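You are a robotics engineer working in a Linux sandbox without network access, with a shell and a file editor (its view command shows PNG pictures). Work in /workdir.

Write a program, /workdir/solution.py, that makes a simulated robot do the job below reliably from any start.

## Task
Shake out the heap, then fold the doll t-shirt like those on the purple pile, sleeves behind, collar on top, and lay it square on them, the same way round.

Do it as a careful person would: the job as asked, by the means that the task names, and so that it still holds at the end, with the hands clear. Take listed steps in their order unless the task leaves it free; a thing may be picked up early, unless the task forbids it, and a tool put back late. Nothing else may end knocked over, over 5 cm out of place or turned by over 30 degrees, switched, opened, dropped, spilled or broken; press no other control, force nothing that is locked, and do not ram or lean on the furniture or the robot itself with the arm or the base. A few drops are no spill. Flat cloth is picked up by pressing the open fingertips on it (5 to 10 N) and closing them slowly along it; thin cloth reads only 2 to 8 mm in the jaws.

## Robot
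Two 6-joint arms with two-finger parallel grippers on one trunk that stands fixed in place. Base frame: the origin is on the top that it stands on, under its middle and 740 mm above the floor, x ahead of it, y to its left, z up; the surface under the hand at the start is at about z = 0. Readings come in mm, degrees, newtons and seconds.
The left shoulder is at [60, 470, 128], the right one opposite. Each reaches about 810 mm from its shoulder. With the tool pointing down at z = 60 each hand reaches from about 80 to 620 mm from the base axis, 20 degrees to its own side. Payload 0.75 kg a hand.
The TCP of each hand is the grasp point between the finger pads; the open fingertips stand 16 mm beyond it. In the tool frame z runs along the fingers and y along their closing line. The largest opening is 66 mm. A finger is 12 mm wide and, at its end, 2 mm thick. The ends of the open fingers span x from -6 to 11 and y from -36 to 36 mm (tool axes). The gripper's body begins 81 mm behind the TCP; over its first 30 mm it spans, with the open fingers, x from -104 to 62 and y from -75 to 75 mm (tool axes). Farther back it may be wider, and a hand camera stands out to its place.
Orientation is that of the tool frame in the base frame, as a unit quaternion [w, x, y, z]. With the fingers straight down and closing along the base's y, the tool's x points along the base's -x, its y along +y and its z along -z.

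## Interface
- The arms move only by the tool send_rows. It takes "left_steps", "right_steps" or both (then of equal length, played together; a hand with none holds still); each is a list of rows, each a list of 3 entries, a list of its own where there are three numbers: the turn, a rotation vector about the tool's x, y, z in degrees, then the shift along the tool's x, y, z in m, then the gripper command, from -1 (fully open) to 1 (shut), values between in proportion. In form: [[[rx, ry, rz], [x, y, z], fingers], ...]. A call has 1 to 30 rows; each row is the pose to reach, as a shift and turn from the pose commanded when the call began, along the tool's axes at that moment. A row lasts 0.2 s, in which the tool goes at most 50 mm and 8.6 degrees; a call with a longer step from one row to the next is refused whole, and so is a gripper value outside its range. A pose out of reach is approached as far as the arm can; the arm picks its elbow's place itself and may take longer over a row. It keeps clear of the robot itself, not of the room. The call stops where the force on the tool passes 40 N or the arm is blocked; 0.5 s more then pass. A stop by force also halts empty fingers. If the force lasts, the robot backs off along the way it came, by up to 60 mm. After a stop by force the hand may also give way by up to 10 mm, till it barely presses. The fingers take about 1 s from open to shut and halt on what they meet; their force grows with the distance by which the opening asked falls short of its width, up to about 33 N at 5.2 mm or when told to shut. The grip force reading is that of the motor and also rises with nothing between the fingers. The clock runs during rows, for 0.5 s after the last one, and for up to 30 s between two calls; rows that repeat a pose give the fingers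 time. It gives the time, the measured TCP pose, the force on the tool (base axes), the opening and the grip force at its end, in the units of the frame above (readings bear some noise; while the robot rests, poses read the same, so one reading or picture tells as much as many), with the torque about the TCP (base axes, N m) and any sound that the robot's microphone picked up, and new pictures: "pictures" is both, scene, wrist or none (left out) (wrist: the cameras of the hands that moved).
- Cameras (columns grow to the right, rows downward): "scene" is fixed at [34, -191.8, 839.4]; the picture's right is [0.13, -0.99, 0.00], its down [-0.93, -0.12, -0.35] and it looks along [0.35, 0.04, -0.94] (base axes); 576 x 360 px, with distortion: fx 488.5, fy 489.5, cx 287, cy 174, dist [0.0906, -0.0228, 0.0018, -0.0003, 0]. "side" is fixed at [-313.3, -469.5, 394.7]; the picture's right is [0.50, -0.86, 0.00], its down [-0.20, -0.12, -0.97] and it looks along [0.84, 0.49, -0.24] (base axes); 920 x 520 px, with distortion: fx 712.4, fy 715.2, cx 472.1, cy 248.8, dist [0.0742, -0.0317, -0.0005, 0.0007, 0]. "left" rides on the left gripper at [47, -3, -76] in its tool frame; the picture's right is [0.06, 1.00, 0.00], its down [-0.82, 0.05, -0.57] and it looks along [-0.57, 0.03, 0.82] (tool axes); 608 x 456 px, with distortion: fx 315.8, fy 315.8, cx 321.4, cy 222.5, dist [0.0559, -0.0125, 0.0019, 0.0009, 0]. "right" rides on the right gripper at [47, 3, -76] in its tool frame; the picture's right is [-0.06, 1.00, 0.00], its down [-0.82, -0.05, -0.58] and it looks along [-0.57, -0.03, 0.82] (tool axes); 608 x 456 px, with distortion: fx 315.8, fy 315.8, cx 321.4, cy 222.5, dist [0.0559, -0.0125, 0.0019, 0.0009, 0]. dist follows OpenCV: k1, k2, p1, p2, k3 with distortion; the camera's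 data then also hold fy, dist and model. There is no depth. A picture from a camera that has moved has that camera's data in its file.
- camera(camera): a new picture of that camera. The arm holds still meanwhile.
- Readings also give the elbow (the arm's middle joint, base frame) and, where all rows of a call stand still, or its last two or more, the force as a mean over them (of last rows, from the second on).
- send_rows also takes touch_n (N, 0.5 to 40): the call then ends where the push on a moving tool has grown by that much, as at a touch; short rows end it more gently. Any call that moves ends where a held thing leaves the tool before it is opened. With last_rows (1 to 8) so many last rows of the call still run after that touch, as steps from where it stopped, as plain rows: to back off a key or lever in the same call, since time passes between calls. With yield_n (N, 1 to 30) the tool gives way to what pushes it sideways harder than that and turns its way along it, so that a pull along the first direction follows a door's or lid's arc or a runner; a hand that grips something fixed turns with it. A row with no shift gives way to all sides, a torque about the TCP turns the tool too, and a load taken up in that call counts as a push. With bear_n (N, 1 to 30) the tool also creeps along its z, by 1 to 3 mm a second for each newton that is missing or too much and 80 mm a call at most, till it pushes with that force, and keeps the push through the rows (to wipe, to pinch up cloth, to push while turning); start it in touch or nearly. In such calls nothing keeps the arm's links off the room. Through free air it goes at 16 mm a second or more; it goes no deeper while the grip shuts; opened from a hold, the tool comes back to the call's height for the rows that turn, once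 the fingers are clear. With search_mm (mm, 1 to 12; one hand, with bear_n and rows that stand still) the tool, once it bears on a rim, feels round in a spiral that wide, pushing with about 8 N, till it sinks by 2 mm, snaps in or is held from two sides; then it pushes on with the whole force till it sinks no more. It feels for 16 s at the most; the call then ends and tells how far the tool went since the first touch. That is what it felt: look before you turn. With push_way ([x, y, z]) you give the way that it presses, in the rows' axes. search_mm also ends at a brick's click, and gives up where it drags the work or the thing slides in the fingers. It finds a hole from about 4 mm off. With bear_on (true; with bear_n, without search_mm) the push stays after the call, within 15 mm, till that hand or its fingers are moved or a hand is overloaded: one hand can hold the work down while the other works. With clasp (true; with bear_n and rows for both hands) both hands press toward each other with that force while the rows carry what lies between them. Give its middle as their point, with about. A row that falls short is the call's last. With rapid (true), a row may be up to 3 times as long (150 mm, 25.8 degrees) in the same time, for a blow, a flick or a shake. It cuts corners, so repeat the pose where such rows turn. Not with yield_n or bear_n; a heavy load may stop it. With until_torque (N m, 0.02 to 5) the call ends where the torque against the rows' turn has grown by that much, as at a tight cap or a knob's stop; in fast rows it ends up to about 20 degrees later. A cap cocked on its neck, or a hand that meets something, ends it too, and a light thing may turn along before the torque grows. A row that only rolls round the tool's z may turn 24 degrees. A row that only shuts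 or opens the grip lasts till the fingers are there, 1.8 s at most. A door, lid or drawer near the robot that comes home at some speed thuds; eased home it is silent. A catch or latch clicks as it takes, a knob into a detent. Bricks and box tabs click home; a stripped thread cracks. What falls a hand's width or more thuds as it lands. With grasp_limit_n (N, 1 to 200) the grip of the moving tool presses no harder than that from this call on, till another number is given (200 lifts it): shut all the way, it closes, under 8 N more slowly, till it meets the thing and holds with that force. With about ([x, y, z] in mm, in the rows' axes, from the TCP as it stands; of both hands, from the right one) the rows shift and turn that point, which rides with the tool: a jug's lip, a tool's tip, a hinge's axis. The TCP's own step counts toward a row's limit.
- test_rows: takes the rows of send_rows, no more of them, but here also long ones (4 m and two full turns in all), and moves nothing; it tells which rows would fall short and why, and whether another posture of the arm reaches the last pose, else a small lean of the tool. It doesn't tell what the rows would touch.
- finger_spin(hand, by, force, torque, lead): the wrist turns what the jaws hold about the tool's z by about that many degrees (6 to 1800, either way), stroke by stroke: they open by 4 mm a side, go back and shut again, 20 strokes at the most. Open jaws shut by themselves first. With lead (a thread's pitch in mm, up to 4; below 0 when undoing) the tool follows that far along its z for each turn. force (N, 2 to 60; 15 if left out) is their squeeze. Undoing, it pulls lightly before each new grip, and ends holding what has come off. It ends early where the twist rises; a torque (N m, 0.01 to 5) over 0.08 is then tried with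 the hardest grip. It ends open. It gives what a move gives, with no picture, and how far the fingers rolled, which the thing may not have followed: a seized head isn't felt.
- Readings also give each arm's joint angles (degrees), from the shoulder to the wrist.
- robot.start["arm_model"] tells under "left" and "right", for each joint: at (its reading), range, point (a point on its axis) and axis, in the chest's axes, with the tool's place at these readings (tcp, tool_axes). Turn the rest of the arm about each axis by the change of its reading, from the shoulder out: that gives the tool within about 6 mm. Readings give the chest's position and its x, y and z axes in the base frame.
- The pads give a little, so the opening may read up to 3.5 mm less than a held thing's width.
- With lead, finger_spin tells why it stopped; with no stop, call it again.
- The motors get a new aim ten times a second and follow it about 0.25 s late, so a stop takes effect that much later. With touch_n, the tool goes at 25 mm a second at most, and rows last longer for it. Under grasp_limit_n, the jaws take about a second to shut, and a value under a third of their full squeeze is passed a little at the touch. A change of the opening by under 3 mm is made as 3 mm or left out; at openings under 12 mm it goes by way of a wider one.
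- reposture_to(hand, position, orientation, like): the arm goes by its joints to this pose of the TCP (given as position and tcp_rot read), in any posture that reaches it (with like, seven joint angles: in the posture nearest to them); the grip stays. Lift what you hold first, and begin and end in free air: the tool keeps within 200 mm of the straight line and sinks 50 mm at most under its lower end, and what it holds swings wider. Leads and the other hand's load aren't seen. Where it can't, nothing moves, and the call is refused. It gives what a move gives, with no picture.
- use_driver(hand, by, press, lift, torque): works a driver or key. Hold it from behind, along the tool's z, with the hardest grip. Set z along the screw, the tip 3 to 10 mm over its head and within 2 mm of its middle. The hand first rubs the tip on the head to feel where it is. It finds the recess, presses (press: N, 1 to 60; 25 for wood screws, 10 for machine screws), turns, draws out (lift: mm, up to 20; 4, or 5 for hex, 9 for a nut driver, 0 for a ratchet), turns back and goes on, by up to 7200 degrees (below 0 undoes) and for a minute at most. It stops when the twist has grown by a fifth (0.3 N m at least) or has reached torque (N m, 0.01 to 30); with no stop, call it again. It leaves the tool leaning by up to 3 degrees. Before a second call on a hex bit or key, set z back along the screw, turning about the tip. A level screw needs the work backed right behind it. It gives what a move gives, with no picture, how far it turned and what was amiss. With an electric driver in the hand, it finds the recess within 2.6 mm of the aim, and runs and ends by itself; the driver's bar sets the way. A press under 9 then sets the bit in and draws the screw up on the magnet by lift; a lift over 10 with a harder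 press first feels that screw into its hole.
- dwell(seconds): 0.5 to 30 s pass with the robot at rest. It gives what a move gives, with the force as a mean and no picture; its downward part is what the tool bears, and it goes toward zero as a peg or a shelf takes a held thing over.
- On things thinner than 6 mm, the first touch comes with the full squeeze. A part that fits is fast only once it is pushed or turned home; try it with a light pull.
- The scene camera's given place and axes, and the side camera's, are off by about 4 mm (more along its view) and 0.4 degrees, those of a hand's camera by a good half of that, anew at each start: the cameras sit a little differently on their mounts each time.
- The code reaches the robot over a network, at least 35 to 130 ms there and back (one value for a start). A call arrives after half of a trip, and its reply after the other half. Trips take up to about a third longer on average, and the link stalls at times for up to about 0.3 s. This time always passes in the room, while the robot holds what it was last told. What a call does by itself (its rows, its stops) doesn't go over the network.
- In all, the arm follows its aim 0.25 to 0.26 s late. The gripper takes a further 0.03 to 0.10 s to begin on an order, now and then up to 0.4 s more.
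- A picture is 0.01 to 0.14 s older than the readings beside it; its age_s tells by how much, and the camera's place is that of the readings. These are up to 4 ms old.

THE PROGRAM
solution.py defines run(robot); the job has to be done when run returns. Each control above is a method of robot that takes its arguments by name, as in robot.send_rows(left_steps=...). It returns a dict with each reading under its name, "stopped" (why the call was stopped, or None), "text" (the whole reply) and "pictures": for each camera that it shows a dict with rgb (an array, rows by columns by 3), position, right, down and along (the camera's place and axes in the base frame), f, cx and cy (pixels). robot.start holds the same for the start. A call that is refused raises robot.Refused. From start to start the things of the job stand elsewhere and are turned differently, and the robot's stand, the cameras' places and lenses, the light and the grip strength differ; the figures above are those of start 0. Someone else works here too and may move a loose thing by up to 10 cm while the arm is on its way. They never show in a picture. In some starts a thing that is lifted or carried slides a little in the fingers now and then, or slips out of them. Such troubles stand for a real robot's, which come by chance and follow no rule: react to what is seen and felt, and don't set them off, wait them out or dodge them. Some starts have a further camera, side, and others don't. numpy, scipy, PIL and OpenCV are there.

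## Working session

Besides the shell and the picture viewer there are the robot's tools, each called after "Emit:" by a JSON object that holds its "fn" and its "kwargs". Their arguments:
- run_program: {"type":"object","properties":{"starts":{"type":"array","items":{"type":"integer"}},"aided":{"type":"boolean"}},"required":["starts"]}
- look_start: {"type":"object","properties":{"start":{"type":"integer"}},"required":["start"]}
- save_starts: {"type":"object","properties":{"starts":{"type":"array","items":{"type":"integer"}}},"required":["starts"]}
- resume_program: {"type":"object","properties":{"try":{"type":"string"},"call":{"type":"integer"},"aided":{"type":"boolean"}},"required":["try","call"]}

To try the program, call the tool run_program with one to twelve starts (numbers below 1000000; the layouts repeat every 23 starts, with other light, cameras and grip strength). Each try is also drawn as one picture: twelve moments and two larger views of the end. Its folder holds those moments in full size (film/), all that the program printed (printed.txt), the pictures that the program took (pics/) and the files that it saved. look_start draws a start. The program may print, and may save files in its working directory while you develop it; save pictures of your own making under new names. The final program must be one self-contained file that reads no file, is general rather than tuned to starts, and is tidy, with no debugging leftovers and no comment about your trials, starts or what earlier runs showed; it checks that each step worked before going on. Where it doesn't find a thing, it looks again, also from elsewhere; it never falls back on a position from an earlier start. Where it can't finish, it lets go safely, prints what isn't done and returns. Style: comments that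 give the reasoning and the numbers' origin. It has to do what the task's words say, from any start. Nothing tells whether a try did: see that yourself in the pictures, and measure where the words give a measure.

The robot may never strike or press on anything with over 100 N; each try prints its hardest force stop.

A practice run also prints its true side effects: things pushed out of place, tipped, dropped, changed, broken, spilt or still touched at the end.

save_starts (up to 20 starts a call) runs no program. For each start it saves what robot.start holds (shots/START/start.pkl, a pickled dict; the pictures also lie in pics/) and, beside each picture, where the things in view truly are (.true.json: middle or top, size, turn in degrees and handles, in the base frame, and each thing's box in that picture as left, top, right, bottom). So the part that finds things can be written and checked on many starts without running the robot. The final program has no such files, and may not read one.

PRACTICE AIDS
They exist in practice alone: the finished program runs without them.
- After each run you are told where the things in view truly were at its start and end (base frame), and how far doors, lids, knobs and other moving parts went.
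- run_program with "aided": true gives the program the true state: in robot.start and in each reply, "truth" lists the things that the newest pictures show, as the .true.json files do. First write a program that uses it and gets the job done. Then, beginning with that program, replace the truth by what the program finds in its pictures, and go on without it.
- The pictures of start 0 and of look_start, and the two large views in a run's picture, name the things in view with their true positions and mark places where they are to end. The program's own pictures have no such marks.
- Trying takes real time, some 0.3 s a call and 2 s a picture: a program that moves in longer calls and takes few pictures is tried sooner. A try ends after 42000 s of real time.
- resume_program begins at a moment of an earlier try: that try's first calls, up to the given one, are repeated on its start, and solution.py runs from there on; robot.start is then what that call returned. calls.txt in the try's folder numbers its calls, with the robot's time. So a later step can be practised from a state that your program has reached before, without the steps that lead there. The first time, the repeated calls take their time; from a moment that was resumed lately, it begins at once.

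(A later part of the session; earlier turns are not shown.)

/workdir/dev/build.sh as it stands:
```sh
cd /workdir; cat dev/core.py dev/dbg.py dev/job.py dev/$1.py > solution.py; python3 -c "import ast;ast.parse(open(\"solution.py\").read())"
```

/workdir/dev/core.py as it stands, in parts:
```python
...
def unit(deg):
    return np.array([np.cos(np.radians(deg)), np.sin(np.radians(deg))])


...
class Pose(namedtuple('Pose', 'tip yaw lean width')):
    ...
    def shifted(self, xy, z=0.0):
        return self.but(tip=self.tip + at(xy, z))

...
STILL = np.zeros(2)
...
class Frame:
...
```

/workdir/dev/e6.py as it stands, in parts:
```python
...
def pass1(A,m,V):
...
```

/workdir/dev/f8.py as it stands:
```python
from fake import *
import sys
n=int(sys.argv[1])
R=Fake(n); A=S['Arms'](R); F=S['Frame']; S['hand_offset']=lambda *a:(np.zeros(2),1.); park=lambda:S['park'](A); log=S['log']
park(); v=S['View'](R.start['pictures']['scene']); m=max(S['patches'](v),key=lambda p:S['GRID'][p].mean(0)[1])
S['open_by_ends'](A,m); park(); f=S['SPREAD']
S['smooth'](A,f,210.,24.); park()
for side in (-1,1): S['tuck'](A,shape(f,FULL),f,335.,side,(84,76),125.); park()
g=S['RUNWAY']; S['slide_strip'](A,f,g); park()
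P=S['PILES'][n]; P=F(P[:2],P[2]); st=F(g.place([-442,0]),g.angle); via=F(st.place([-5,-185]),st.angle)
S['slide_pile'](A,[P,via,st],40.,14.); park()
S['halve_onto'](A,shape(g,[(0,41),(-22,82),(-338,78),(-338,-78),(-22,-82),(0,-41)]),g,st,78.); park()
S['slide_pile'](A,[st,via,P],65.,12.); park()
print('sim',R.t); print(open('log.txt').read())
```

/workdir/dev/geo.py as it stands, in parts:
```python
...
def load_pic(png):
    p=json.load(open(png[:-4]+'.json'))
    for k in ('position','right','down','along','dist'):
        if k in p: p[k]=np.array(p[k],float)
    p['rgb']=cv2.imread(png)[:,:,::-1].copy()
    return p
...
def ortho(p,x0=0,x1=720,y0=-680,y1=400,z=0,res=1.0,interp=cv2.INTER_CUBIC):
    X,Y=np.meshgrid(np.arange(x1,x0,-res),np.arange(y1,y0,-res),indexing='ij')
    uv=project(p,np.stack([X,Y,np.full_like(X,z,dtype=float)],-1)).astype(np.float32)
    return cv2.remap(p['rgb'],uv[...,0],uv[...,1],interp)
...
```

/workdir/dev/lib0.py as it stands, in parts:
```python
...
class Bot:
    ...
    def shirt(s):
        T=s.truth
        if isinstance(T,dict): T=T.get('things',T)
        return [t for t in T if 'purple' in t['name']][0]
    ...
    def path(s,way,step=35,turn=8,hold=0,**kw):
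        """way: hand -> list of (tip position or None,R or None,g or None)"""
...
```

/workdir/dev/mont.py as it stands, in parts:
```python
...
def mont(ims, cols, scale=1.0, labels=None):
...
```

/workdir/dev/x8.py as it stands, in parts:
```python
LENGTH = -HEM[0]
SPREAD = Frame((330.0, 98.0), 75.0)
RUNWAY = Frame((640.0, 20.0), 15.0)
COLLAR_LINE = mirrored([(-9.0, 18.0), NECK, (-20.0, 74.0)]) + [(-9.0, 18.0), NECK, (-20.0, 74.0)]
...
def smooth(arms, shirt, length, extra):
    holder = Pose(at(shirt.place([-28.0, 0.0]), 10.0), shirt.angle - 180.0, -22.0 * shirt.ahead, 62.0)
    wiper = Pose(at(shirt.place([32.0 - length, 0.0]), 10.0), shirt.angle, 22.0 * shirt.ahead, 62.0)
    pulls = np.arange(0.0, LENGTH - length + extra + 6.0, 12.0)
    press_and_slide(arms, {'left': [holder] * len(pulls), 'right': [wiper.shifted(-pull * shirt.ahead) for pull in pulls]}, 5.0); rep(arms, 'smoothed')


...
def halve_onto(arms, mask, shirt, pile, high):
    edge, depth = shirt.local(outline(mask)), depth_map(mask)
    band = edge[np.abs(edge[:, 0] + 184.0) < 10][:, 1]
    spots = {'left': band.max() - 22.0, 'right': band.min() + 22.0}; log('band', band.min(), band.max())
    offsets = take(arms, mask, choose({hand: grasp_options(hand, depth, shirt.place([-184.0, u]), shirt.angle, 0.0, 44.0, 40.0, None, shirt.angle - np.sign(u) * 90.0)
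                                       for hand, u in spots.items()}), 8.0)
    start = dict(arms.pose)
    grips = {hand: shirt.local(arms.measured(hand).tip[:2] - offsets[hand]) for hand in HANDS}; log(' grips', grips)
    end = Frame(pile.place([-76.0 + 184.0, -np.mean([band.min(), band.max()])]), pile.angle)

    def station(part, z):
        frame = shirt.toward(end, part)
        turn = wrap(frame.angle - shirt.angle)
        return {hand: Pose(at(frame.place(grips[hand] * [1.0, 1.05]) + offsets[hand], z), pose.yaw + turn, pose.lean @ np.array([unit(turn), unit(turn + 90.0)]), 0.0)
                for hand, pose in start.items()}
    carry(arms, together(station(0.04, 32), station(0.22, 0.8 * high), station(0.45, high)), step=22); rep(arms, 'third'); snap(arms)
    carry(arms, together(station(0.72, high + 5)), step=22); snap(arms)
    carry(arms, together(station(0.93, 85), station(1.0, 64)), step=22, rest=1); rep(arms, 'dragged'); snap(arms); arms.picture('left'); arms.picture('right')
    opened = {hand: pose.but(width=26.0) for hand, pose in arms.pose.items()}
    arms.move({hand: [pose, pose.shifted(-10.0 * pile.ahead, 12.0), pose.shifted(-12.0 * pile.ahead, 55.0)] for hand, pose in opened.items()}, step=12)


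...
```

View /workdir/view/a.png

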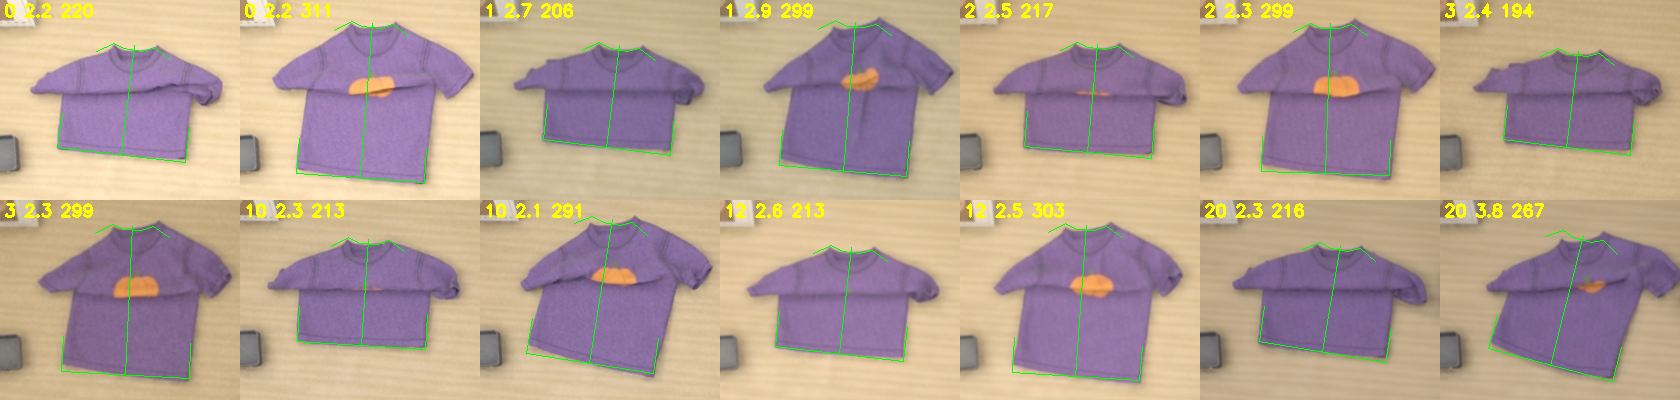

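```bash
cd /workdir; python3 - <<'E'
s=open('dev/x8.py').read()
s=s.replace("Frame((330.0, 98.0), 75.0)","Frame((345.0, 98.0), 75.0)").replace("Frame((640.0, 20.0), 15.0)","Frame((648.0, 12.0), 19.0)")
s=s.replace("-22.0 * shirt.ahead, 62.0","-31.0 * shirt.ahead, 62.0").replace("shirt.angle, 22.0 * shirt.ahead","shirt.angle, 31.0 * shirt.ahead")
s=s.replace("pose.lean @ np.array([unit(turn), unit(turn + 90.0)]), 0.0)","pose.lean @ np.array([unit(turn), unit(turn + 90.0)]) - 12.0 * part * frame.ahead, 0.0)")
s=s.replace("pose.shifted(-10.0 * pile.ahead, 12.0), pose.shifted(-12.0 * pile.ahead, 55.0)","pose.shifted(STILL, 55.0)")
open('dev/x8.py','w').write(s)
E
sh dev/build.sh x8; cd dev; python3 f8.py 2 | grep -v "offset\|grasp\|from" | cut -c1-170; python3 f8.py 19 | grep "NEAR\|ROOM\|STRAIN\|ROLL"
```

```text
sim 139.4
pinch t=9.4 | l [316 -55   3] e=[0 0 7] w=3 j=[ 0 86  0][ 12  63 -53] | r [ 470 -175    3] e=[0 0 7] w=3 j=[  0 113  35][ 1 74 15]
shaken t=18.6 | l [320 127 387] e=[0 0 7] w=3 j=[ 0 86  0][-18  92  41] | r [ 320 -217  387] e=[0 0 7] w=3 j=[  0 113  35][ 21 105 -50]
laid t=24.6 | l [150  52  19] e=[0 0 7] w=3 j=[ 0 86  0][ -4  62 -59] | r [490 -39  19] e=[0 0 7] w=3 j=[  0 113  35][   0   72 -120]
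smoothed t=39.4 | l [338  71  10] e=[0 0 7] w=62.0 j=[ 0 86  0][-41  44  89] | r [ 259 -225   10] e=[0 0 7] w=62.0 j=[  0 113  35][ 49  23 -78]
pinch t=50.4 | l [410  40  10] e=[0 0 7] w=3 j=[ 0 86  0][-4 72 57] | r [ 330 -230   10] e=[0 0 7] w=3 j=[  0 113  35][  9  41 -44]
tucked t=55.8 | l [395  47  23] e=[0 0 7] w=3 j=[ 0 86  0][-29  96  65] | r [ 313 -232   23] e=[0 0 7] w=3 j=[  0 113  35][ 34  84 -66]
pinch t=68.8 | l [248  83  10] e=[0 0 7] w=3 j=[ 0 86  0][-4 53 45] | r [ 184 -191   10] e=[0 0 7] w=3 j=[  0 113  35][  3  35 -13]
tucked t=74.2 | l [264  82  23] e=[0 0 7] w=3 j=[ 0 86  0][ 64  41 -24] | r [ 198 -201   23] e=[0 0 7] w=3 j=[  0 113  35][-58  58  61]
   STRAIN right 1.3 [ 232.8 -272.9  109.6] 54.8 [30.7 -4.5]
turned t=91.6 | l [589  -8  18] e=[0 0 7] w=30.0 j=[ 0 86  0][ 0 40 29] | r [383 -79  12] e=[0 0 7] w=30.0 j=[  0 113  35][  0  68 -59]
pressed t=99.4 | r [ 263 -432   50] e=[0 0 7] w=66.0 j=[  0 113  35][ 0 55  5]
slid t=103.8 | r [ 230 -132   43] e=[0 0 7] w=66.0 j=[  0 113  35][ 0 59 44]
band -80.5 80.3
pinch t=115.8 | l [456  14  18] e=[0 0 7] w=3 j=[ 0 86  0][-21  39  40] | r [ 496 -108   18] e=[0 0 7] w=3 j=[  0 113  35][  43   68 -101]
 grips {'left': array([-181.1,   64.7]), 'right': array([-182.8,  -64.4])}
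third t=118.4 | l [313 -32  85] e=[0 0 7] w=3 j=[ 0 86  0][-17  41  22] | r [ 355 -160   85] e=[0 0 7] w=3 j=[  0 113  35][  45   67 -103]
dragged t=122.0 | l [139 -91  71] e=[0 0 7] w=3 j=[ 0 86  0][-13  34   0] | r [ 181 -220   71] e=[0 0 7] w=3 j=[  0 113  35][  50   60 -107]
pressed t=132.6 | r [ 230 -132   75] e=[0 0 7] w=66.0 j=[  0 113  35][ 0 64 44]
slid t=137.0 | r [ 263 -432   68] e=[0 0 7] w=66.0 j=[  0 113  35][ 0 59  5]

   STRAIN right 1.3 [ 232.8 -272.9  109.6] 54.8 [30.7 -4.5]
```

Emit:
{"fn": "run_program", "kwargs": {"starts": [0,1,2,3,4,5,6,7,8,10,11,12], "aided": true}}

```text
start 0: the program ran to its end; ended at 169 s after 73 calls; force stops 0; side effects: doll pile was pushed out of place; picture: runs/026_start0/film.png
truly, at the start (base frame, mm): purple doll t-shirt middle [400.0, -124.0, 21.0], its own corners (two of the hem, then the upper outer ends) [[365.0, -219.0, 2.0], [409.0, -189.0, 21.0], [513.0, -172.0, 3.0], [336.0, -48.0, 1.0]], the middle of its top edge [491.0, -126.0, 8.0], 26% lying open; scrap tray middle [235.0, 200.0, 11.0], turned -86.0 degrees; blue eye middle [314.0, 317.0, 64.0], turned -90.0 degrees; folded doll t-shirt middle [313.0, -485.0, 30.0], turned -68.0 degrees; folded doll t-shirt middle [319.0, -473.0, 10.0], turned -70.0 degrees
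truly, at the end (base frame, mm): purple doll t-shirt middle [298.0, -446.0, 18.0], its own corners (two of the hem, then the upper outer ends) [[328.0, -379.0, 7.0], [335.0, -433.0, 10.0], [344.0, -422.0, 19.0], [346.0, -465.0, 25.0]], the middle of its top edge [397.0, -426.0, 21.0], 24% lying open; blue eye middle [314.0, 317.0, 64.0], turned -90.0 degrees; scrap tray middle [235.0, 200.0, 11.0], turned -86.0 degrees; folded doll t-shirt middle [223.0, -136.0, 10.0], turned -78.0 degrees; folded doll t-shirt middle [194.0, -148.0, 30.0], turned -80.0 degrees; leaflet middle [589.0, 335.0, 133.0], turned -90.0 degrees

start 1: the program ran to its end; ended at 163 s after 75 calls; force stops 0; side effects: doll pile was pushed out of place; doll pile was pushed out of place; picture: runs/026_start1/film.png
truly, at the start (base frame, mm): purple doll t-shirt middle [340.0, -197.0, 21.0], its own corners (two of the hem, then the upper outer ends) [[264.0, -264.0, 2.0], [317.0, -258.0, 21.0], [416.0, -293.0, 3.0], [320.0, -99.0, 1.0]], the middle of its top edge [419.0, -243.0, 8.0], 27% lying open; folded doll t-shirt middle [398.0, -467.0, 30.0], turned -112.0 degrees; folded doll t-shirt middle [406.0, -472.0, 10.0], turned -114.0 degrees; scrap tray middle [235.0, 200.0, 11.0], turned -86.0 degrees; blue eye middle [314.0, 317.0, 64.0], turned -90.0 degrees; blue eye middle [314.0, 353.0, 64.0], turned -90.0 degrees
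truly, at the end (base frame, mm): purple doll t-shirt middle [400.0, -401.0, 18.0], its own corners (two of the hem, then the upper outer ends) [[464.0, -347.0, 4.0], [447.0, -437.0, 15.0], [456.0, -431.0, 18.0], [420.0, -441.0, 26.0]], the middle of its top edge [486.0, -468.0, 16.0], 25% lying open; blue eye middle [314.0, 353.0, 64.0], turned -90.0 degrees; blue eye middle [314.0, 317.0, 64.0], turned -90.0 degrees; folded doll t-shirt middle [250.0, -163.0, 10.0], turned -82.0 degrees; scrap tray middle [235.0, 200.0, 11.0], turned -86.0 degrees; folded doll t-shirt middle [207.0, -215.0, 30.0], turned -67.0 degrees; leaflet middle [589.0, 335.0, 133.0], turned -90.0 degrees

start 2: the program ran to its end; ended at 153 s after 72 calls; force stops 0; side effects: doll pile tipped; doll pile tipped; doll pile was pushed out of place; doll pile was pushed out of place; doll pile is still touched; picture: runs/026_start2/film.png
truly, at the start (base frame, mm): purple doll t-shirt middle [373.0, -123.0, 21.0], its own corners (two of the hem, then the upper outer ends) [[324.0, -210.0, 2.0], [371.0, -188.0, 21.0], [477.0, -189.0, 3.0], [323.0, -36.0, 1.0]], the middle of its top edge [463.0, -140.0, 8.0], 27% lying open; blue eye middle [314.0, 353.0, 64.0], turned -90.0 degrees; blue eye middle [314.0, 317.0, 64.0], turned -90.0 degrees; leaflet middle [589.0, 335.0, 133.0], turned -90.0 degrees; folded doll t-shirt middle [263.0, -432.0, 30.0], turned -84.0 degrees; folded doll t-shirt middle [273.0, -425.0, 10.0], turned -86.0 degrees; scrap tray middle [235.0, 200.0, 11.0], turned -86.0 degrees
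truly, at the end (base frame, mm): purple doll t-shirt middle [250.0, -395.0, 20.0], its own corners (two of the hem, then the upper outer ends) [[319.0, -362.0, 8.0], [292.0, -417.0, 12.0], [301.0, -400.0, 17.0], [305.0, -423.0, 31.0]], the middle of its top edge [315.0, -448.0, 28.0], 20% lying open; blue eye middle [314.0, 353.0, 64.0], turned -90.0 degrees; blue eye middle [314.0, 317.0, 64.0], turned -90.0 degrees; scrap tray middle [235.0, 200.0, 11.0], turned -86.0 degrees; folded doll t-shirt middle [222.0, -265.0, 26.0], turned 144.0 degrees; leaflet middle [589.0, 335.0, 133.0], turned -90.0 degrees; folded doll t-shirt middle [82.0, -93.0, 33.0], turned 143.0 degrees

start 3: the program ran to its end; ended at 161 s after 72 calls; force stops 0; side effects: doll pile was pushed out of place; doll pile was pushed out of place; picture: runs/026_start3/film.png
truly, at the start (base frame, mm): purple doll t-shirt middle [383.0, -135.0, 21.0], its own corners (two of the hem, then the upper outer ends) [[299.0, -189.0, 2.0], [351.0, -192.0, 21.0], [444.0, -242.0, 3.0], [380.0, -35.0, 1.0]], the middle of its top edge [455.0, -192.0, 8.0], 27% lying open; blue eye middle [314.0, 353.0, 64.0], turned -90.0 degrees; blue eye middle [314.0, 317.0, 64.0], turned -90.0 degrees; leaflet middle [589.0, 335.0, 133.0], turned -90.0 degrees; folded doll t-shirt middle [301.0, -444.0, 30.0], turned -82.0 degrees; folded doll t-shirt middle [311.0, -435.0, 10.0], turned -85.0 degrees; scrap tray middle [235.0, 200.0, 11.0], turned -86.0 degrees
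truly, at the end (base frame, mm): purple doll t-shirt middle [316.0, -395.0, 24.0], its own corners (two of the hem, then the upper outer ends) [[347.0, -305.0, 33.0], [361.0, -385.0, 20.0], [385.0, -393.0, 16.0], [358.0, -405.0, 31.0]], the middle of its top edge [412.0, -386.0, 37.0], 25% lying open; blue eye middle [314.0, 353.0, 64.0], turned -90.0 degrees; blue eye middle [314.0, 317.0, 64.0], turned -90.0 degrees; folded doll t-shirt middle [235.0, -173.0, 10.0], turned -82.0 degrees; scrap tray middle [235.0, 200.0, 11.0], turned -86.0 degrees; folded doll t-shirt middle [279.0, -293.0, 27.0], turned -70.0 degrees; leaflet middle [588.0, 338.0, 133.0], turned -90.0 degrees

start 4: the program ran to its end; ended at 15 s after 8 calls; force stops 0; side effects: doll tee is still touched; picture: runs/026_start4/film.png
truly, at the start (base frame, mm): purple doll t-shirt middle [297.0, -161.0, 21.0], its own corners (two of the hem, then the upper outer ends) [[255.0, -252.0, 2.0], [301.0, -226.0, 21.0], [406.0, -218.0, 3.0], [240.0, -79.0, 1.0]], the middle of its top edge [388.0, -170.0, 8.0], 26% lying open; blue eye middle [314.0, 353.0, 64.0], turned -90.0 degrees; folded doll t-shirt middle [339.0, -481.0, 30.0], turned -104.0 degrees; blue eye middle [314.0, 317.0, 64.0], turned -90.0 degrees; folded doll t-shirt middle [348.0, -487.0, 10.0], turned -107.0 degrees; leaflet middle [589.0, 335.0, 133.0], turned -90.0 degrees; scrap tray middle [235.0, 200.0, 11.0], turned -86.0 degrees
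truly, at the end (base frame, mm): purple doll t-shirt middle [305.0, -129.0, 62.0], its own corners (two of the hem, then the upper outer ends) [[197.0, -125.0, 2.0], [267.0, -181.0, 4.0], [372.0, -168.0, 223.0], [302.0, -14.0, 1.0]], the middle of its top edge [356.0, -207.0, 29.0], 23% lying open; scrap tray middle [235.0, 200.0, 11.0], turned -86.0 degrees; blue eye middle [314.0, 317.0, 64.0], turned -90.0 degrees; blue eye middle [314.0, 353.0, 64.0], turned -90.0 degrees; folded doll t-shirt middle [339.0, -481.0, 30.0], turned -104.0 degrees; folded doll t-shirt middle [348.0, -487.0, 10.0], turned -107.0 degrees; leaflet middle [589.0, 335.0, 133.0], turned -90.0 degrees
halt the shirt slipped

start 5: the program ran to its end; ended at 20 s after 8 calls; force stops 0; side effects: doll tee is still touched; picture: runs/026_start5/film.png
truly, at the start (base frame, mm): purple doll t-shirt middle [311.0, -184.0, 21.0], its own corners (two of the hem, then the upper outer ends) [[251.0, -264.0, 2.0], [301.0, -248.0, 21.0], [406.0, -262.0, 3.0], [272.0, -92.0, 1.0]], the middle of its top edge [398.0, -212.0, 8.0], 27% lying open; blue eye middle [314.0, 353.0, 64.0], turned -90.0 degrees; blue eye middle [314.0, 317.0, 64.0], turned -90.0 degrees; leaflet middle [589.0, 335.0, 133.0], turned -90.0 degrees; folded doll t-shirt middle [325.0, -430.0, 30.0], turned -92.0 degrees; folded doll t-shirt middle [333.0, -429.0, 10.0], turned -95.0 degrees; scrap tray middle [235.0, 200.0, 11.0], turned -86.0 degrees
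truly, at the end (base frame, mm): purple doll t-shirt middle [309.0, -145.0, 69.0], its own corners (two of the hem, then the upper outer ends) [[223.0, -194.0, 2.0], [299.0, -212.0, 24.0], [367.0, -199.0, 230.0], [291.0, -50.0, 1.0]], the middle of its top edge [375.0, -216.0, 49.0], 22% lying open; scrap tray middle [235.0, 200.0, 11.0], turned -86.0 degrees; blue eye middle [314.0, 353.0, 64.0], turned -90.0 degrees; folded doll t-shirt middle [325.0, -430.0, 30.0], turned -92.0 degrees; folded doll t-shirt middle [333.0, -429.0, 10.0], turned -95.0 degrees; leaflet middle [589.0, 335.0, 133.0], turned -90.0 degrees
halt the shirt slipped

start 6: the program ran to its end; ended at 162 s after 73 calls; force stops 1, the hardest at 40 N; side effects: doll pile was pushed out of place; picture: runs/026_start6/film.png
truly, at the start (base frame, mm): purple doll t-shirt middle [358.0, -202.0, 21.0], its own corners (two of the hem, then the upper outer ends) [[282.0, -268.0, 2.0], [334.0, -263.0, 21.0], [434.0, -299.0, 3.0], [339.0, -104.0, 1.0]], the middle of its top edge [437.0, -248.0, 8.0], 27% lying open; blue eye middle [314.0, 353.0, 64.0], turned -90.0 degrees; blue eye middle [314.0, 317.0, 64.0], turned -90.0 degrees; leaflet middle [589.0, 335.0, 133.0], turned -90.0 degrees; folded doll t-shirt middle [392.0, -432.0, 30.0], turned -105.0 degrees; folded doll t-shirt middle [400.0, -438.0, 10.0], turned -108.0 degrees; scrap tray middle [235.0, 200.0, 11.0], turned -86.0 degrees
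truly, at the end (base frame, mm): purple doll t-shirt middle [255.0, -262.0, 23.0], its own corners (two of the hem, then the upper outer ends) [[311.0, -182.0, 50.0], [300.0, -219.0, 6.0], [313.0, -273.0, 21.0], [291.0, -298.0, 10.0]], the middle of its top edge [360.0, -295.0, 16.0], 24% lying open; blue eye middle [314.0, 353.0, 64.0], turned -90.0 degrees; blue eye middle [314.0, 317.0, 64.0], turned -90.0 degrees; folded doll t-shirt middle [221.0, -142.0, 30.0], turned -78.0 degrees; scrap tray middle [235.0, 200.0, 11.0], turned -86.0 degrees; folded doll t-shirt middle [234.0, -128.0, 10.0], turned -78.0 degrees; leaflet middle [589.0, 335.0, 133.0], turned -90.0 degrees

start 7: the program ran to its end; ended at 155 s after 72 calls; force stops 0; side effects: doll pile was pushed out of place; picture: runs/026_start7/film.png
truly, at the start (base frame, mm): purple doll t-shirt middle [397.0, -196.0, 21.0], its own corners (two of the hem, then the upper outer ends) [[328.0, -270.0, 2.0], [380.0, -259.0, 21.0], [482.0, -285.0, 3.0], [368.0, -101.0, 1.0]], the middle of its top edge [480.0, -234.0, 8.0], 26% lying open; blue eye middle [314.0, 353.0, 64.0], turned -90.0 degrees; folded doll t-shirt middle [437.0, -415.0, 30.0], turned -52.0 degrees; blue eye middle [314.0, 317.0, 64.0], turned -90.0 degrees; folded doll t-shirt middle [439.0, -409.0, 10.0], turned -54.0 degrees; leaflet middle [589.0, 335.0, 133.0], turned -90.0 degrees; scrap tray middle [235.0, 200.0, 11.0], turned -86.0 degrees
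truly, at the end (base frame, mm): purple doll t-shirt middle [412.0, -390.0, 21.0], its own corners (two of the hem, then the upper outer ends) [[443.0, -349.0, 24.0], [470.0, -379.0, 24.0], [471.0, -373.0, 20.0], [449.0, -371.0, 29.0]], the middle of its top edge [502.0, -337.0, 15.0], 20% lying open; blue eye middle [314.0, 353.0, 64.0], turned -90.0 degrees; blue eye middle [314.0, 317.0, 64.0], turned -90.0 degrees; folded doll t-shirt middle [241.0, -124.0, 10.0], turned -73.0 degrees; scrap tray middle [235.0, 200.0, 11.0], turned -86.0 degrees; folded doll t-shirt middle [198.0, -146.0, 30.0], turned -72.0 degrees; leaflet middle [589.0, 335.0, 133.0], turned -90.0 degrees

start 8: the program ran to its end; ended at 14 s after 8 calls; force stops 0; side effects: doll tee is still touched; picture: runs/026_start8/film.png
truly, at the start (base frame, mm): purple doll t-shirt middle [363.0, -123.0, 21.0], its own corners (two of the hem, then the upper outer ends) [[305.0, -205.0, 2.0], [355.0, -187.0, 21.0], [460.0, -198.0, 3.0], [321.0, -32.0, 1.0]], the middle of its top edge [451.0, -148.0, 8.0], 26% lying open; blue eye middle [314.0, 353.0, 64.0], turned -90.0 degrees; blue eye middle [314.0, 317.0, 64.0], turned -90.0 degrees; leaflet middle [589.0, 335.0, 133.0], turned -90.0 degrees; folded doll t-shirt middle [375.0, -488.0, 30.0], turned -107.0 degrees; folded doll t-shirt middle [383.0, -494.0, 10.0], turned -110.0 degrees; scrap tray middle [235.0, 200.0, 11.0], turned -86.0 degrees
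truly, at the end (base frame, mm): purple doll t-shirt middle [351.0, -41.0, 20.0], its own corners (two of the hem, then the upper outer ends) [[272.0, -116.0, 2.0], [364.0, -107.0, 34.0], [457.0, -38.0, 1.0], [332.0, 30.0, 7.0]], the middle of its top edge [426.0, -102.0, 2.0], 25% lying open; scrap tray middle [235.0, 200.0, 11.0], turned -86.0 degrees; folded doll t-shirt middle [375.0, -488.0, 30.0], turned -107.0 degrees; leaflet middle [589.0, 335.0, 133.0], turned -90.0 degrees; folded doll t-shirt middle [383.0, -494.0, 10.0], turned -110.0 degrees
halt the shirt slipped

start 10: the program ran to its end; ended at 153 s after 72 calls; force stops 1, the hardest at 45 N; side effects: doll pile was pushed out of place; picture: runs/026_start10/film.png
truly, at the start (base frame, mm): purple doll t-shirt middle [326.0, -125.0, 21.0], its own corners (two of the hem, then the upper outer ends) [[254.0, -195.0, 2.0], [306.0, -188.0, 21.0], [407.0, -218.0, 3.0], [302.0, -28.0, 1.0]], the middle of its top edge [407.0, -167.0, 8.0], 27% lying open; scrap tray middle [235.0, 200.0, 11.0], turned -86.0 degrees; folded doll t-shirt middle [377.0, -479.0, 30.0], turned -112.0 degrees; folded doll t-shirt middle [385.0, -483.0, 10.0], turned -115.0 degrees
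truly, at the end (base frame, mm): purple doll t-shirt middle [241.0, -236.0, 28.0], its own corners (two of the hem, then the upper outer ends) [[293.0, -139.0, 51.0], [279.0, -215.0, 10.0], [297.0, -247.0, 25.0], [281.0, -284.0, 15.0]], the middle of its top edge [336.0, -256.0, 20.0], 25% lying open; blue eye middle [314.0, 317.0, 64.0], turned -90.0 degrees; folded doll t-shirt middle [223.0, -121.0, 30.0], turned -81.0 degrees; scrap tray middle [235.0, 200.0, 11.0], turned -86.0 degrees; folded doll t-shirt middle [240.0, -109.0, 10.0], turned -80.0 degrees; leaflet middle [589.0, 335.0, 133.0], turned -90.0 degrees

start 11: the program ran to its end; ended at 175 s after 75 calls; force stops 0; side effects: doll pile was pushed out of place; picture: runs/026_start11/film.png
truly, at the start (base frame, mm): purple doll t-shirt middle [390.0, -195.0, 21.0], its own corners (two of the hem, then the upper outer ends) [[303.0, -243.0, 2.0], [355.0, -249.0, 21.0], [445.0, -305.0, 3.0], [393.0, -95.0, 1.0]], the middle of its top edge [459.0, -256.0, 8.0], 26% lying open; scrap tray middle [285.0, 200.0, 11.0], turned -86.0 degrees; folded doll t-shirt middle [390.0, -464.0, 30.0], turned -111.0 degrees; folded doll t-shirt middle [399.0, -469.0, 10.0], turned -114.0 degrees
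truly, at the end (base frame, mm): purple doll t-shirt middle [383.0, -403.0, 20.0], its own corners (two of the hem, then the upper outer ends) [[468.0, -377.0, 5.0], [398.0, -436.0, 27.0], [420.0, -418.0, 2.0], [428.0, -412.0, 18.0]], the middle of its top edge [465.0, -474.0, 17.0], 27% lying open; blue eye middle [364.0, 353.0, 64.0], turned -90.0 degrees; blue eye middle [364.0, 317.0, 64.0], turned -90.0 degrees; folded doll t-shirt middle [240.0, -125.0, 30.0], turned -76.0 degrees; folded doll t-shirt middle [259.0, -110.0, 10.0], turned -79.0 degrees; scrap tray middle [285.0, 200.0, 11.0], turned -86.0 degrees; leaflet middle [639.0, 335.0, 133.0], turned -90.0 degrees

start 12: the program ran to its end; ended at 155 s after 72 calls; force stops 0; side effects: doll pile was pushed out of place; picture: runs/026_start12/film.png
truly, at the start (base frame, mm): purple doll t-shirt middle [354.0, -100.0, 21.0], its own corners (two of the hem, then the upper outer ends) [[279.0, -167.0, 2.0], [331.0, -162.0, 21.0], [431.0, -196.0, 3.0], [334.0, -2.0, 1.0]], the middle of its top edge [434.0, -145.0, 8.0], 27% lying open; blue eye middle [314.0, 353.0, 64.0], turned -90.0 degrees; blue eye middle [314.0, 317.0, 64.0], turned -90.0 degrees; leaflet middle [589.0, 335.0, 133.0], turned -90.0 degrees; folded doll t-shirt middle [347.0, -470.0, 30.0], turned -79.0 degrees; folded doll t-shirt middle [355.0, -459.0, 10.0], turned -81.0 degrees; scrap tray middle [235.0, 200.0, 11.0], turned -86.0 degrees
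truly, at the end (base frame, mm): purple doll t-shirt middle [277.0, -296.0, 34.0], its own corners (two of the hem, then the upper outer ends) [[297.0, -230.0, 44.0], [328.0, -276.0, 18.0], [319.0, -263.0, 39.0], [339.0, -310.0, 29.0]], the middle of its top edge [379.0, -270.0, 20.0], 25% lying open; blue eye middle [314.0, 353.0, 64.0], turned -90.0 degrees; blue eye middle [314.0, 317.0, 64.0], turned -90.0 degrees; folded doll t-shirt middle [242.0, -188.0, 10.0], turned -77.0 degrees; scrap tray middle [235.0, 200.0, 11.0], turned -86.0 degrees; folded doll t-shirt middle [210.0, -234.0, 30.0], turned -55.0 degrees; leaflet middle [589.0, 335.0, 133.0], turned -90.0 degrees
```

```bash
cd /workdir; for s in 0 1 2 3 6 7 10 11 12; do echo "S$s: $(grep -h 'lying' runs/026_start$s/log.txt | sed 's/.*| //' | tr '\n' ';') $(grep -h '^pile\|^final' runs/026_start$s/log.txt | tr '\n' ';')"; done; cat > dev/stages.py <<'E'
"""stages.py run starts idx-list(from the end or front) res box [cols]"""
import sys,glob
sys.path.insert(0,'/workdir/dev')
from geo import *; from mont import mont
pre,st,idx,res,box=sys.argv[1],sys.argv[2].split(','),[int(k) for k in sys.argv[3].split(',')],float(sys.argv[4]),eval(sys.argv[5])
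cols=int(sys.argv[6]) if len(sys.argv)>6 else len(st); z=float(sys.argv[7]) if len(sys.argv)>7 else 5
ims=[];lab=[]
for k in idx:
    for s in st:
        fs=sorted(glob.glob(f'/workdir/runs/{pre}_start{s}/pics/*_scene.png'))
        if -len(fs)<=k<len(fs):
            im=ortho(load_pic(fs[k]),*box,z,res)[:,:,::-1]; ims.append((255*(im/255.)**.7).astype(np.uint8)); lab.append(s+':'+fs[k].split('/')[-1][:3])
        else: ims.append(np.zeros((4,4,3),np.uint8)); lab.append('')
cv2.imwrite('/workdir/view/a.png',mont(ims,cols,1,lab))
E
python3 dev/stages.py 026 0,1,2,3,6,7,10,11,12 2,-7,-6,-5 2.0 "(90,560,-300,150)"; cp view/a.png view/b.png;  python3 dev/stages.py 026 0,1,2,3,6,7,10,11,12 -3 1.3 "(90,690,-290,110)" 5
```

```text
S0: 73.3 214.6;74.3 350.8;70.0 347.1;70.7 343.1;18.0 339.5; pile [ 219.1 -137.5] 18.0 [ 217.5 -135.7] 17.0 2.9;final [-22.1  -3.5] -1.0 [200.9 179.4];
S1: 75.2 213.4;75.0 348.4;74.1 342.7;72.2 344.7;20.4 342.0; pile [ 235.3 -155. ] 20.4 [ 250.4 -162.1] 6.0 4.0;final [-32.  -10.6] 14.0 [225.  180.1];
S2: 73.5 203.5;72.9 346.5;74.4 344.1;73.8 344.3;18.4 339.6; pile [ 226.8 -138.7] 18.4 [ 223.7 -153.5] 11.0 5.4;final [-36.1 -26. ] 3.0 [209.2 250. ];
S3: 73.5 201.8;75.0 344.1;74.6 338.6;75.8 338.9;17.6 333.8; pile [ 221.1 -133.1] 17.6 [ 220.4 -137.7] 6.0 5.7;final [  4.7 -45.9] 4.0 [178.8 270. ];
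S6: 74.3 207.5;75.6 351.0;75.1 342.9;74.4 344.1;17.1 347.0; pile [ 222.3 -136.8] 17.1 [ 230.8 -136.4] 16.0 4.2;final [-7.1 -4.4] 1.0 [183.5 186.2];
S7: 62.6 218.9;68.0 336.3;69.5 338.9;74.0 339.0;17.0 334.6; pile [ 227.3 -128.3] 17.0 [ 237.5 -128.6] 18.0 4.1;final [-22.5  -4.1] -2.0 [210.7 176.1];
S10: 73.1 213.7;73.2 349.6;71.7 344.9;70.6 339.1;14.4 343.7; pile [ 219.8 -115.5] 14.4 [ 233.6 -117.5] 11.0 3.1;final [-7.2  2.5] -1.0 [182.7 184.7];
S11: 78.5 224.2;79.2 337.7;78.9 340.9;81.0 332.8;15.5 333.3; pile [ 235.2 -113.5] 15.5 [ 258.5 -115.7] 11.0 3.0;final [-11.9  -2.5] -3.0 [185.2 192.1];
S12: 71.6 213.9;72.1 343.6;72.0 336.2;73.2 338.8;19.0 332.7; pile [ 219.2 -133.1] 19.0 [ 224.3 -140.5] 15.0 3.5;final [-22.5   0.7] 19.0 [226.4 177.4];
```

View /workdir/view/b.png

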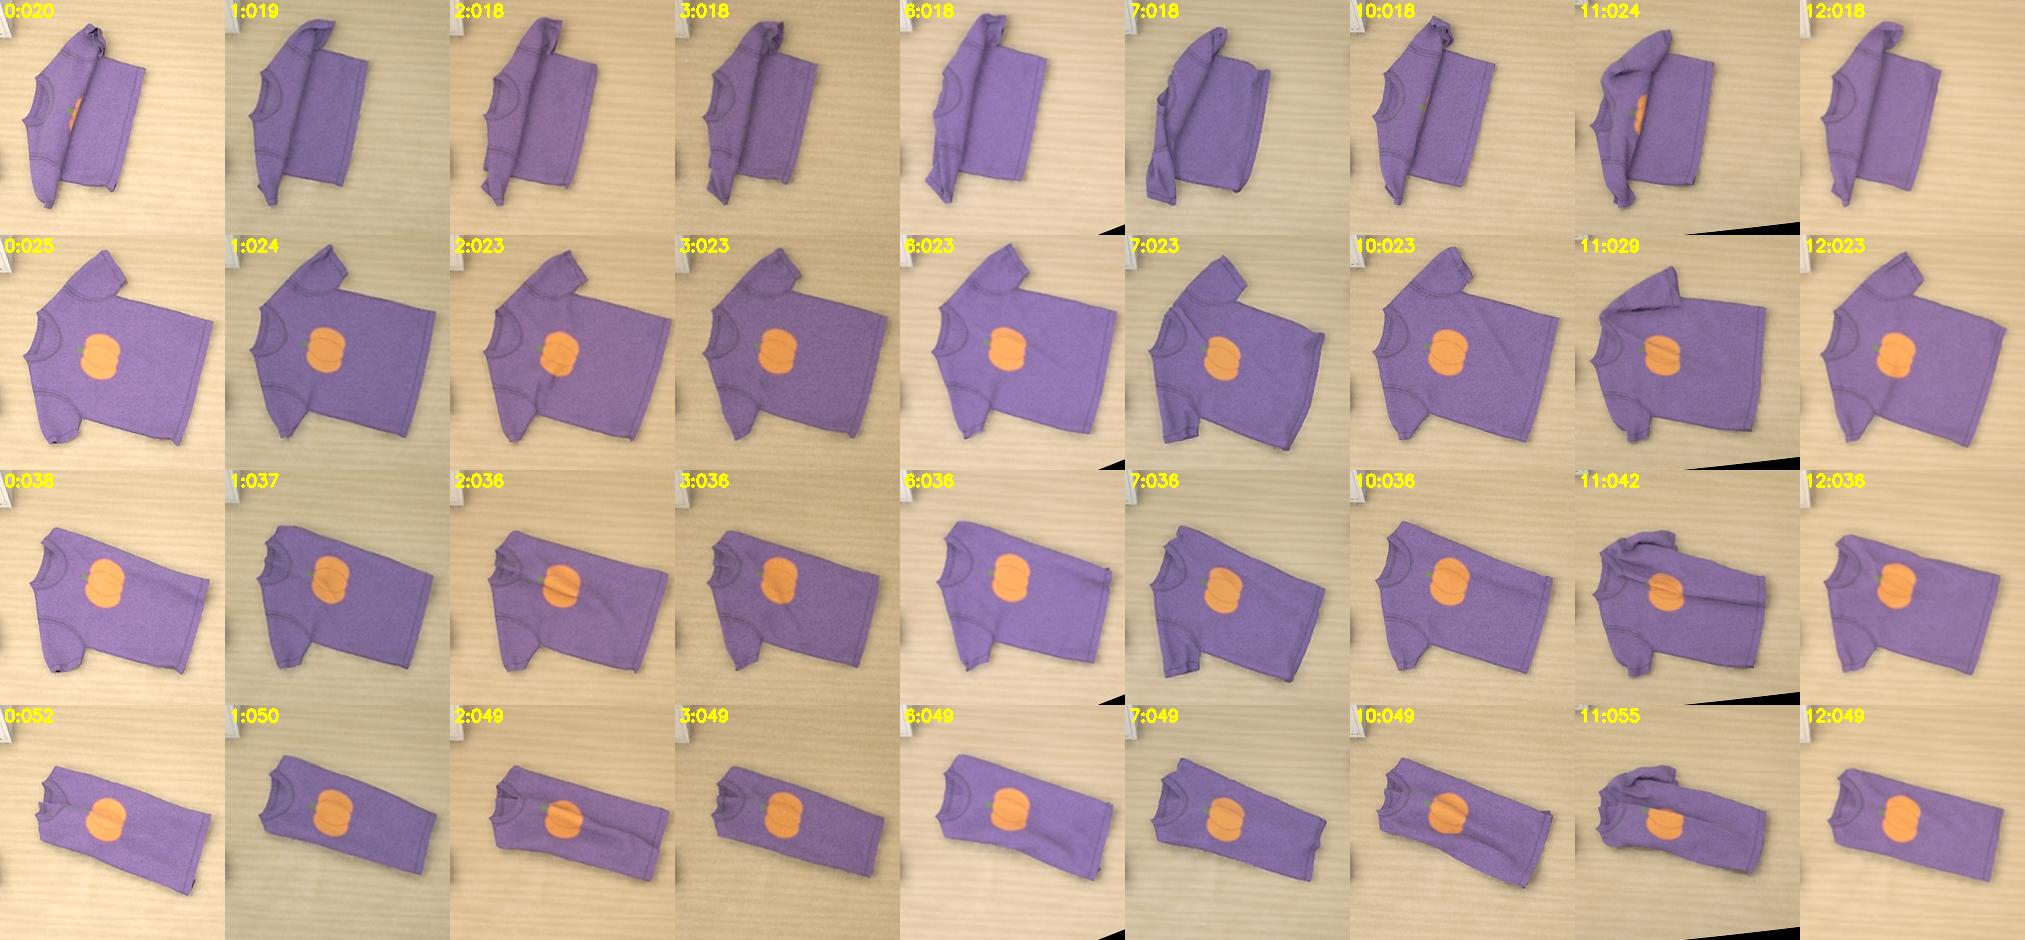

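View /workdir/view/a.png

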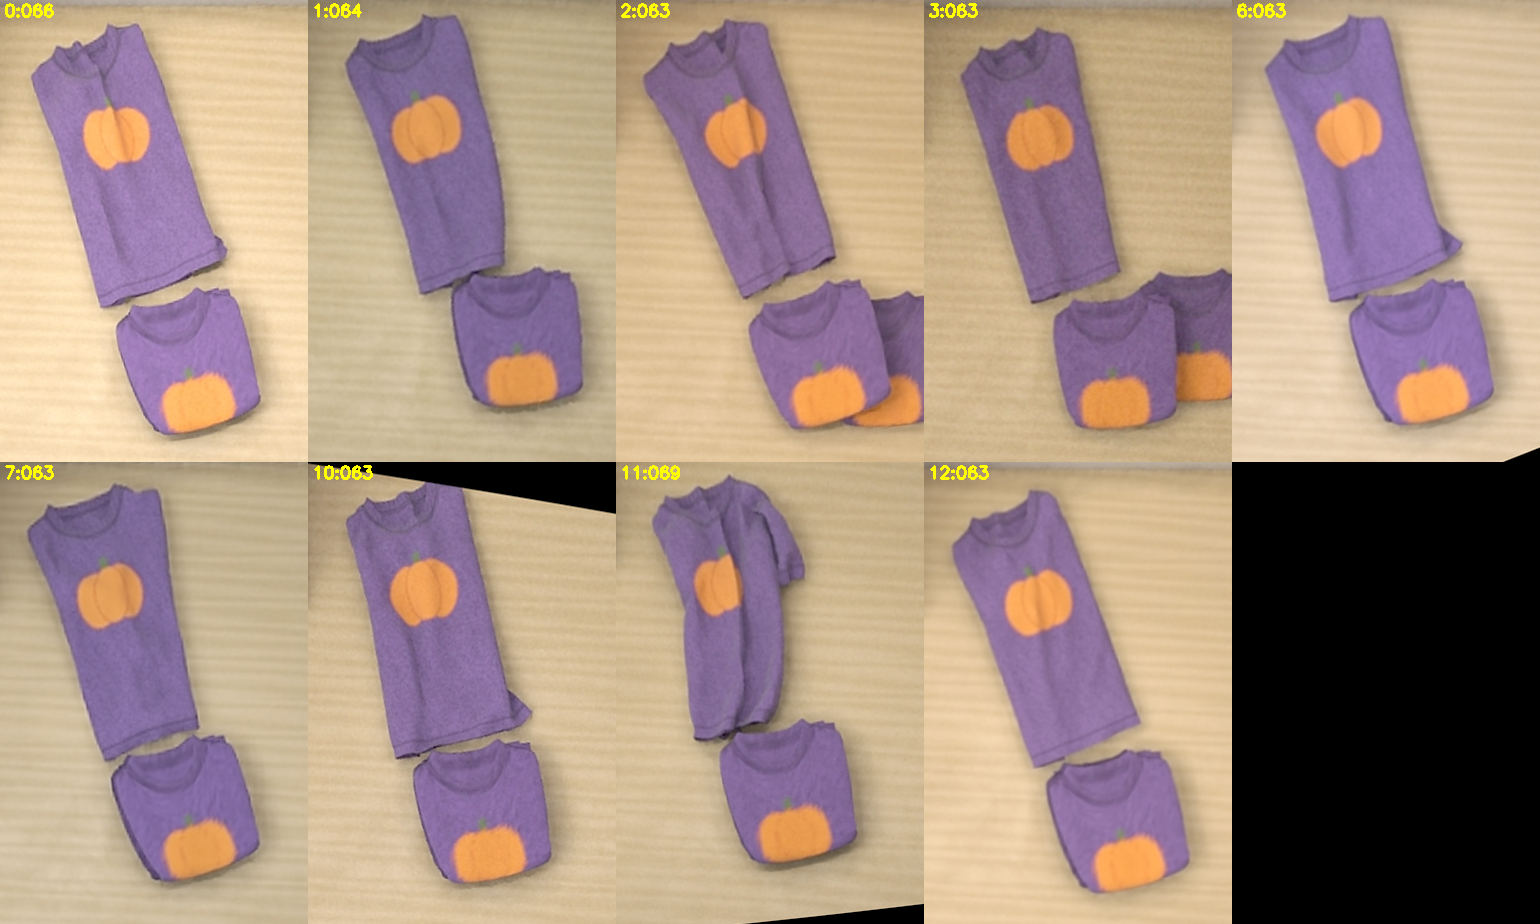

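```bash
cd /workdir
python3 dev/stages.py 026 0,1,2,3,6,7,10,11,12 -2 1.0 "(70,400,-290,10)" 5 45; cp view/a.png view/b.png; python3 - <<'E'
import sys,glob
sys.path.insert(0,'dev')
from geo import *; from mont import mont
ims=[];lab=[]
for s in (0,1,2,3,6,7,10,11,12):
    gs=sorted(glob.glob(f'runs/026_start{s}/pics/*_side.png'))
    print(s,len(gs))
    if len(gs)>=6 and len(ims)<15:
        for f in gs[-5:]:
            im=cv2.imread(f); ims.append((255*(cv2.resize(im,(414,234),interpolation=cv2.INTER_AREA)/255.)**.7).astype(np.uint8)); lab.append(f'{s}:'+f.split('/')[-1][:3])
cv2.imwrite('view/a.png',mont(ims,5,1,lab))
E
for s in 0 1 2 3 6 7 10 11 12; do echo S$s; grep -h "PILES" runs/026_start$s/log.txt | head -2; done
```

```text
0 6
1 6
2 6
3 6
6 6
7 6
10 6
11 6
12 6
S0
PILES [([223.0, -139.0, 30.0], 17.0), ([231.0, -128.0, 10.0], 15.0)]
PILES [([191.0, -141.0, 30.0], 10.0), ([222.0, -131.0, 10.0], 12.0)]
S1
PILES [([247.0, -162.0, 30.0], 8.0), ([257.0, -154.0, 10.0], 6.0)]
PILES [([201.0, -198.0, 30.0], 23.0), ([249.0, -157.0, 10.0], 8.0)]
S2
PILES [([231.0, -234.0, 10.0], 5.0), ([228.0, -148.0, 28.0], 17.0)]
PILES [([231.0, -234.0, 10.0], 5.0), ([174.0, -143.0, 25.0], -2.0)]
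S3
PILES [([265.0, -247.0, 10.0], 4.0), ([224.0, -138.0, 23.0], 6.0)]
PILES [([265.0, -247.0, 10.0], 4.0), ([224.0, -138.0, 23.0], 6.0)]
S6
PILES [([226.0, -137.0, 30.0], 16.0), ([234.0, -126.0, 10.0], 14.0)]
PILES [([219.0, -138.0, 30.0], 12.0), ([233.0, -126.0, 10.0], 13.0)]
S7
PILES [([235.0, -133.0, 30.0], 19.0), ([242.0, -121.0, 10.0], 16.0)]
PILES [([198.0, -143.0, 30.0], 18.0), ([241.0, -122.0, 10.0], 16.0)]
S10
PILES [([232.0, -117.0, 30.0], 13.0), ([241.0, -106.0, 10.0], 10.0)]
PILES [([223.0, -118.0, 30.0], 9.0), ([240.0, -107.0, 10.0], 10.0)]
S11
PILES [([250.0, -117.0, 30.0], 14.0), ([259.0, -107.0, 10.0], 11.0)]
PILES [([239.0, -121.0, 30.0], 14.0), ([259.0, -107.0, 10.0], 11.0)]
S12
PILES [([228.0, -149.0, 30.0], 16.0), ([236.0, -139.0, 10.0], 13.0)]
PILES [([192.0, -185.0, 30.0], 39.0), ([223.0, -147.0, 10.0], 17.0)]
```

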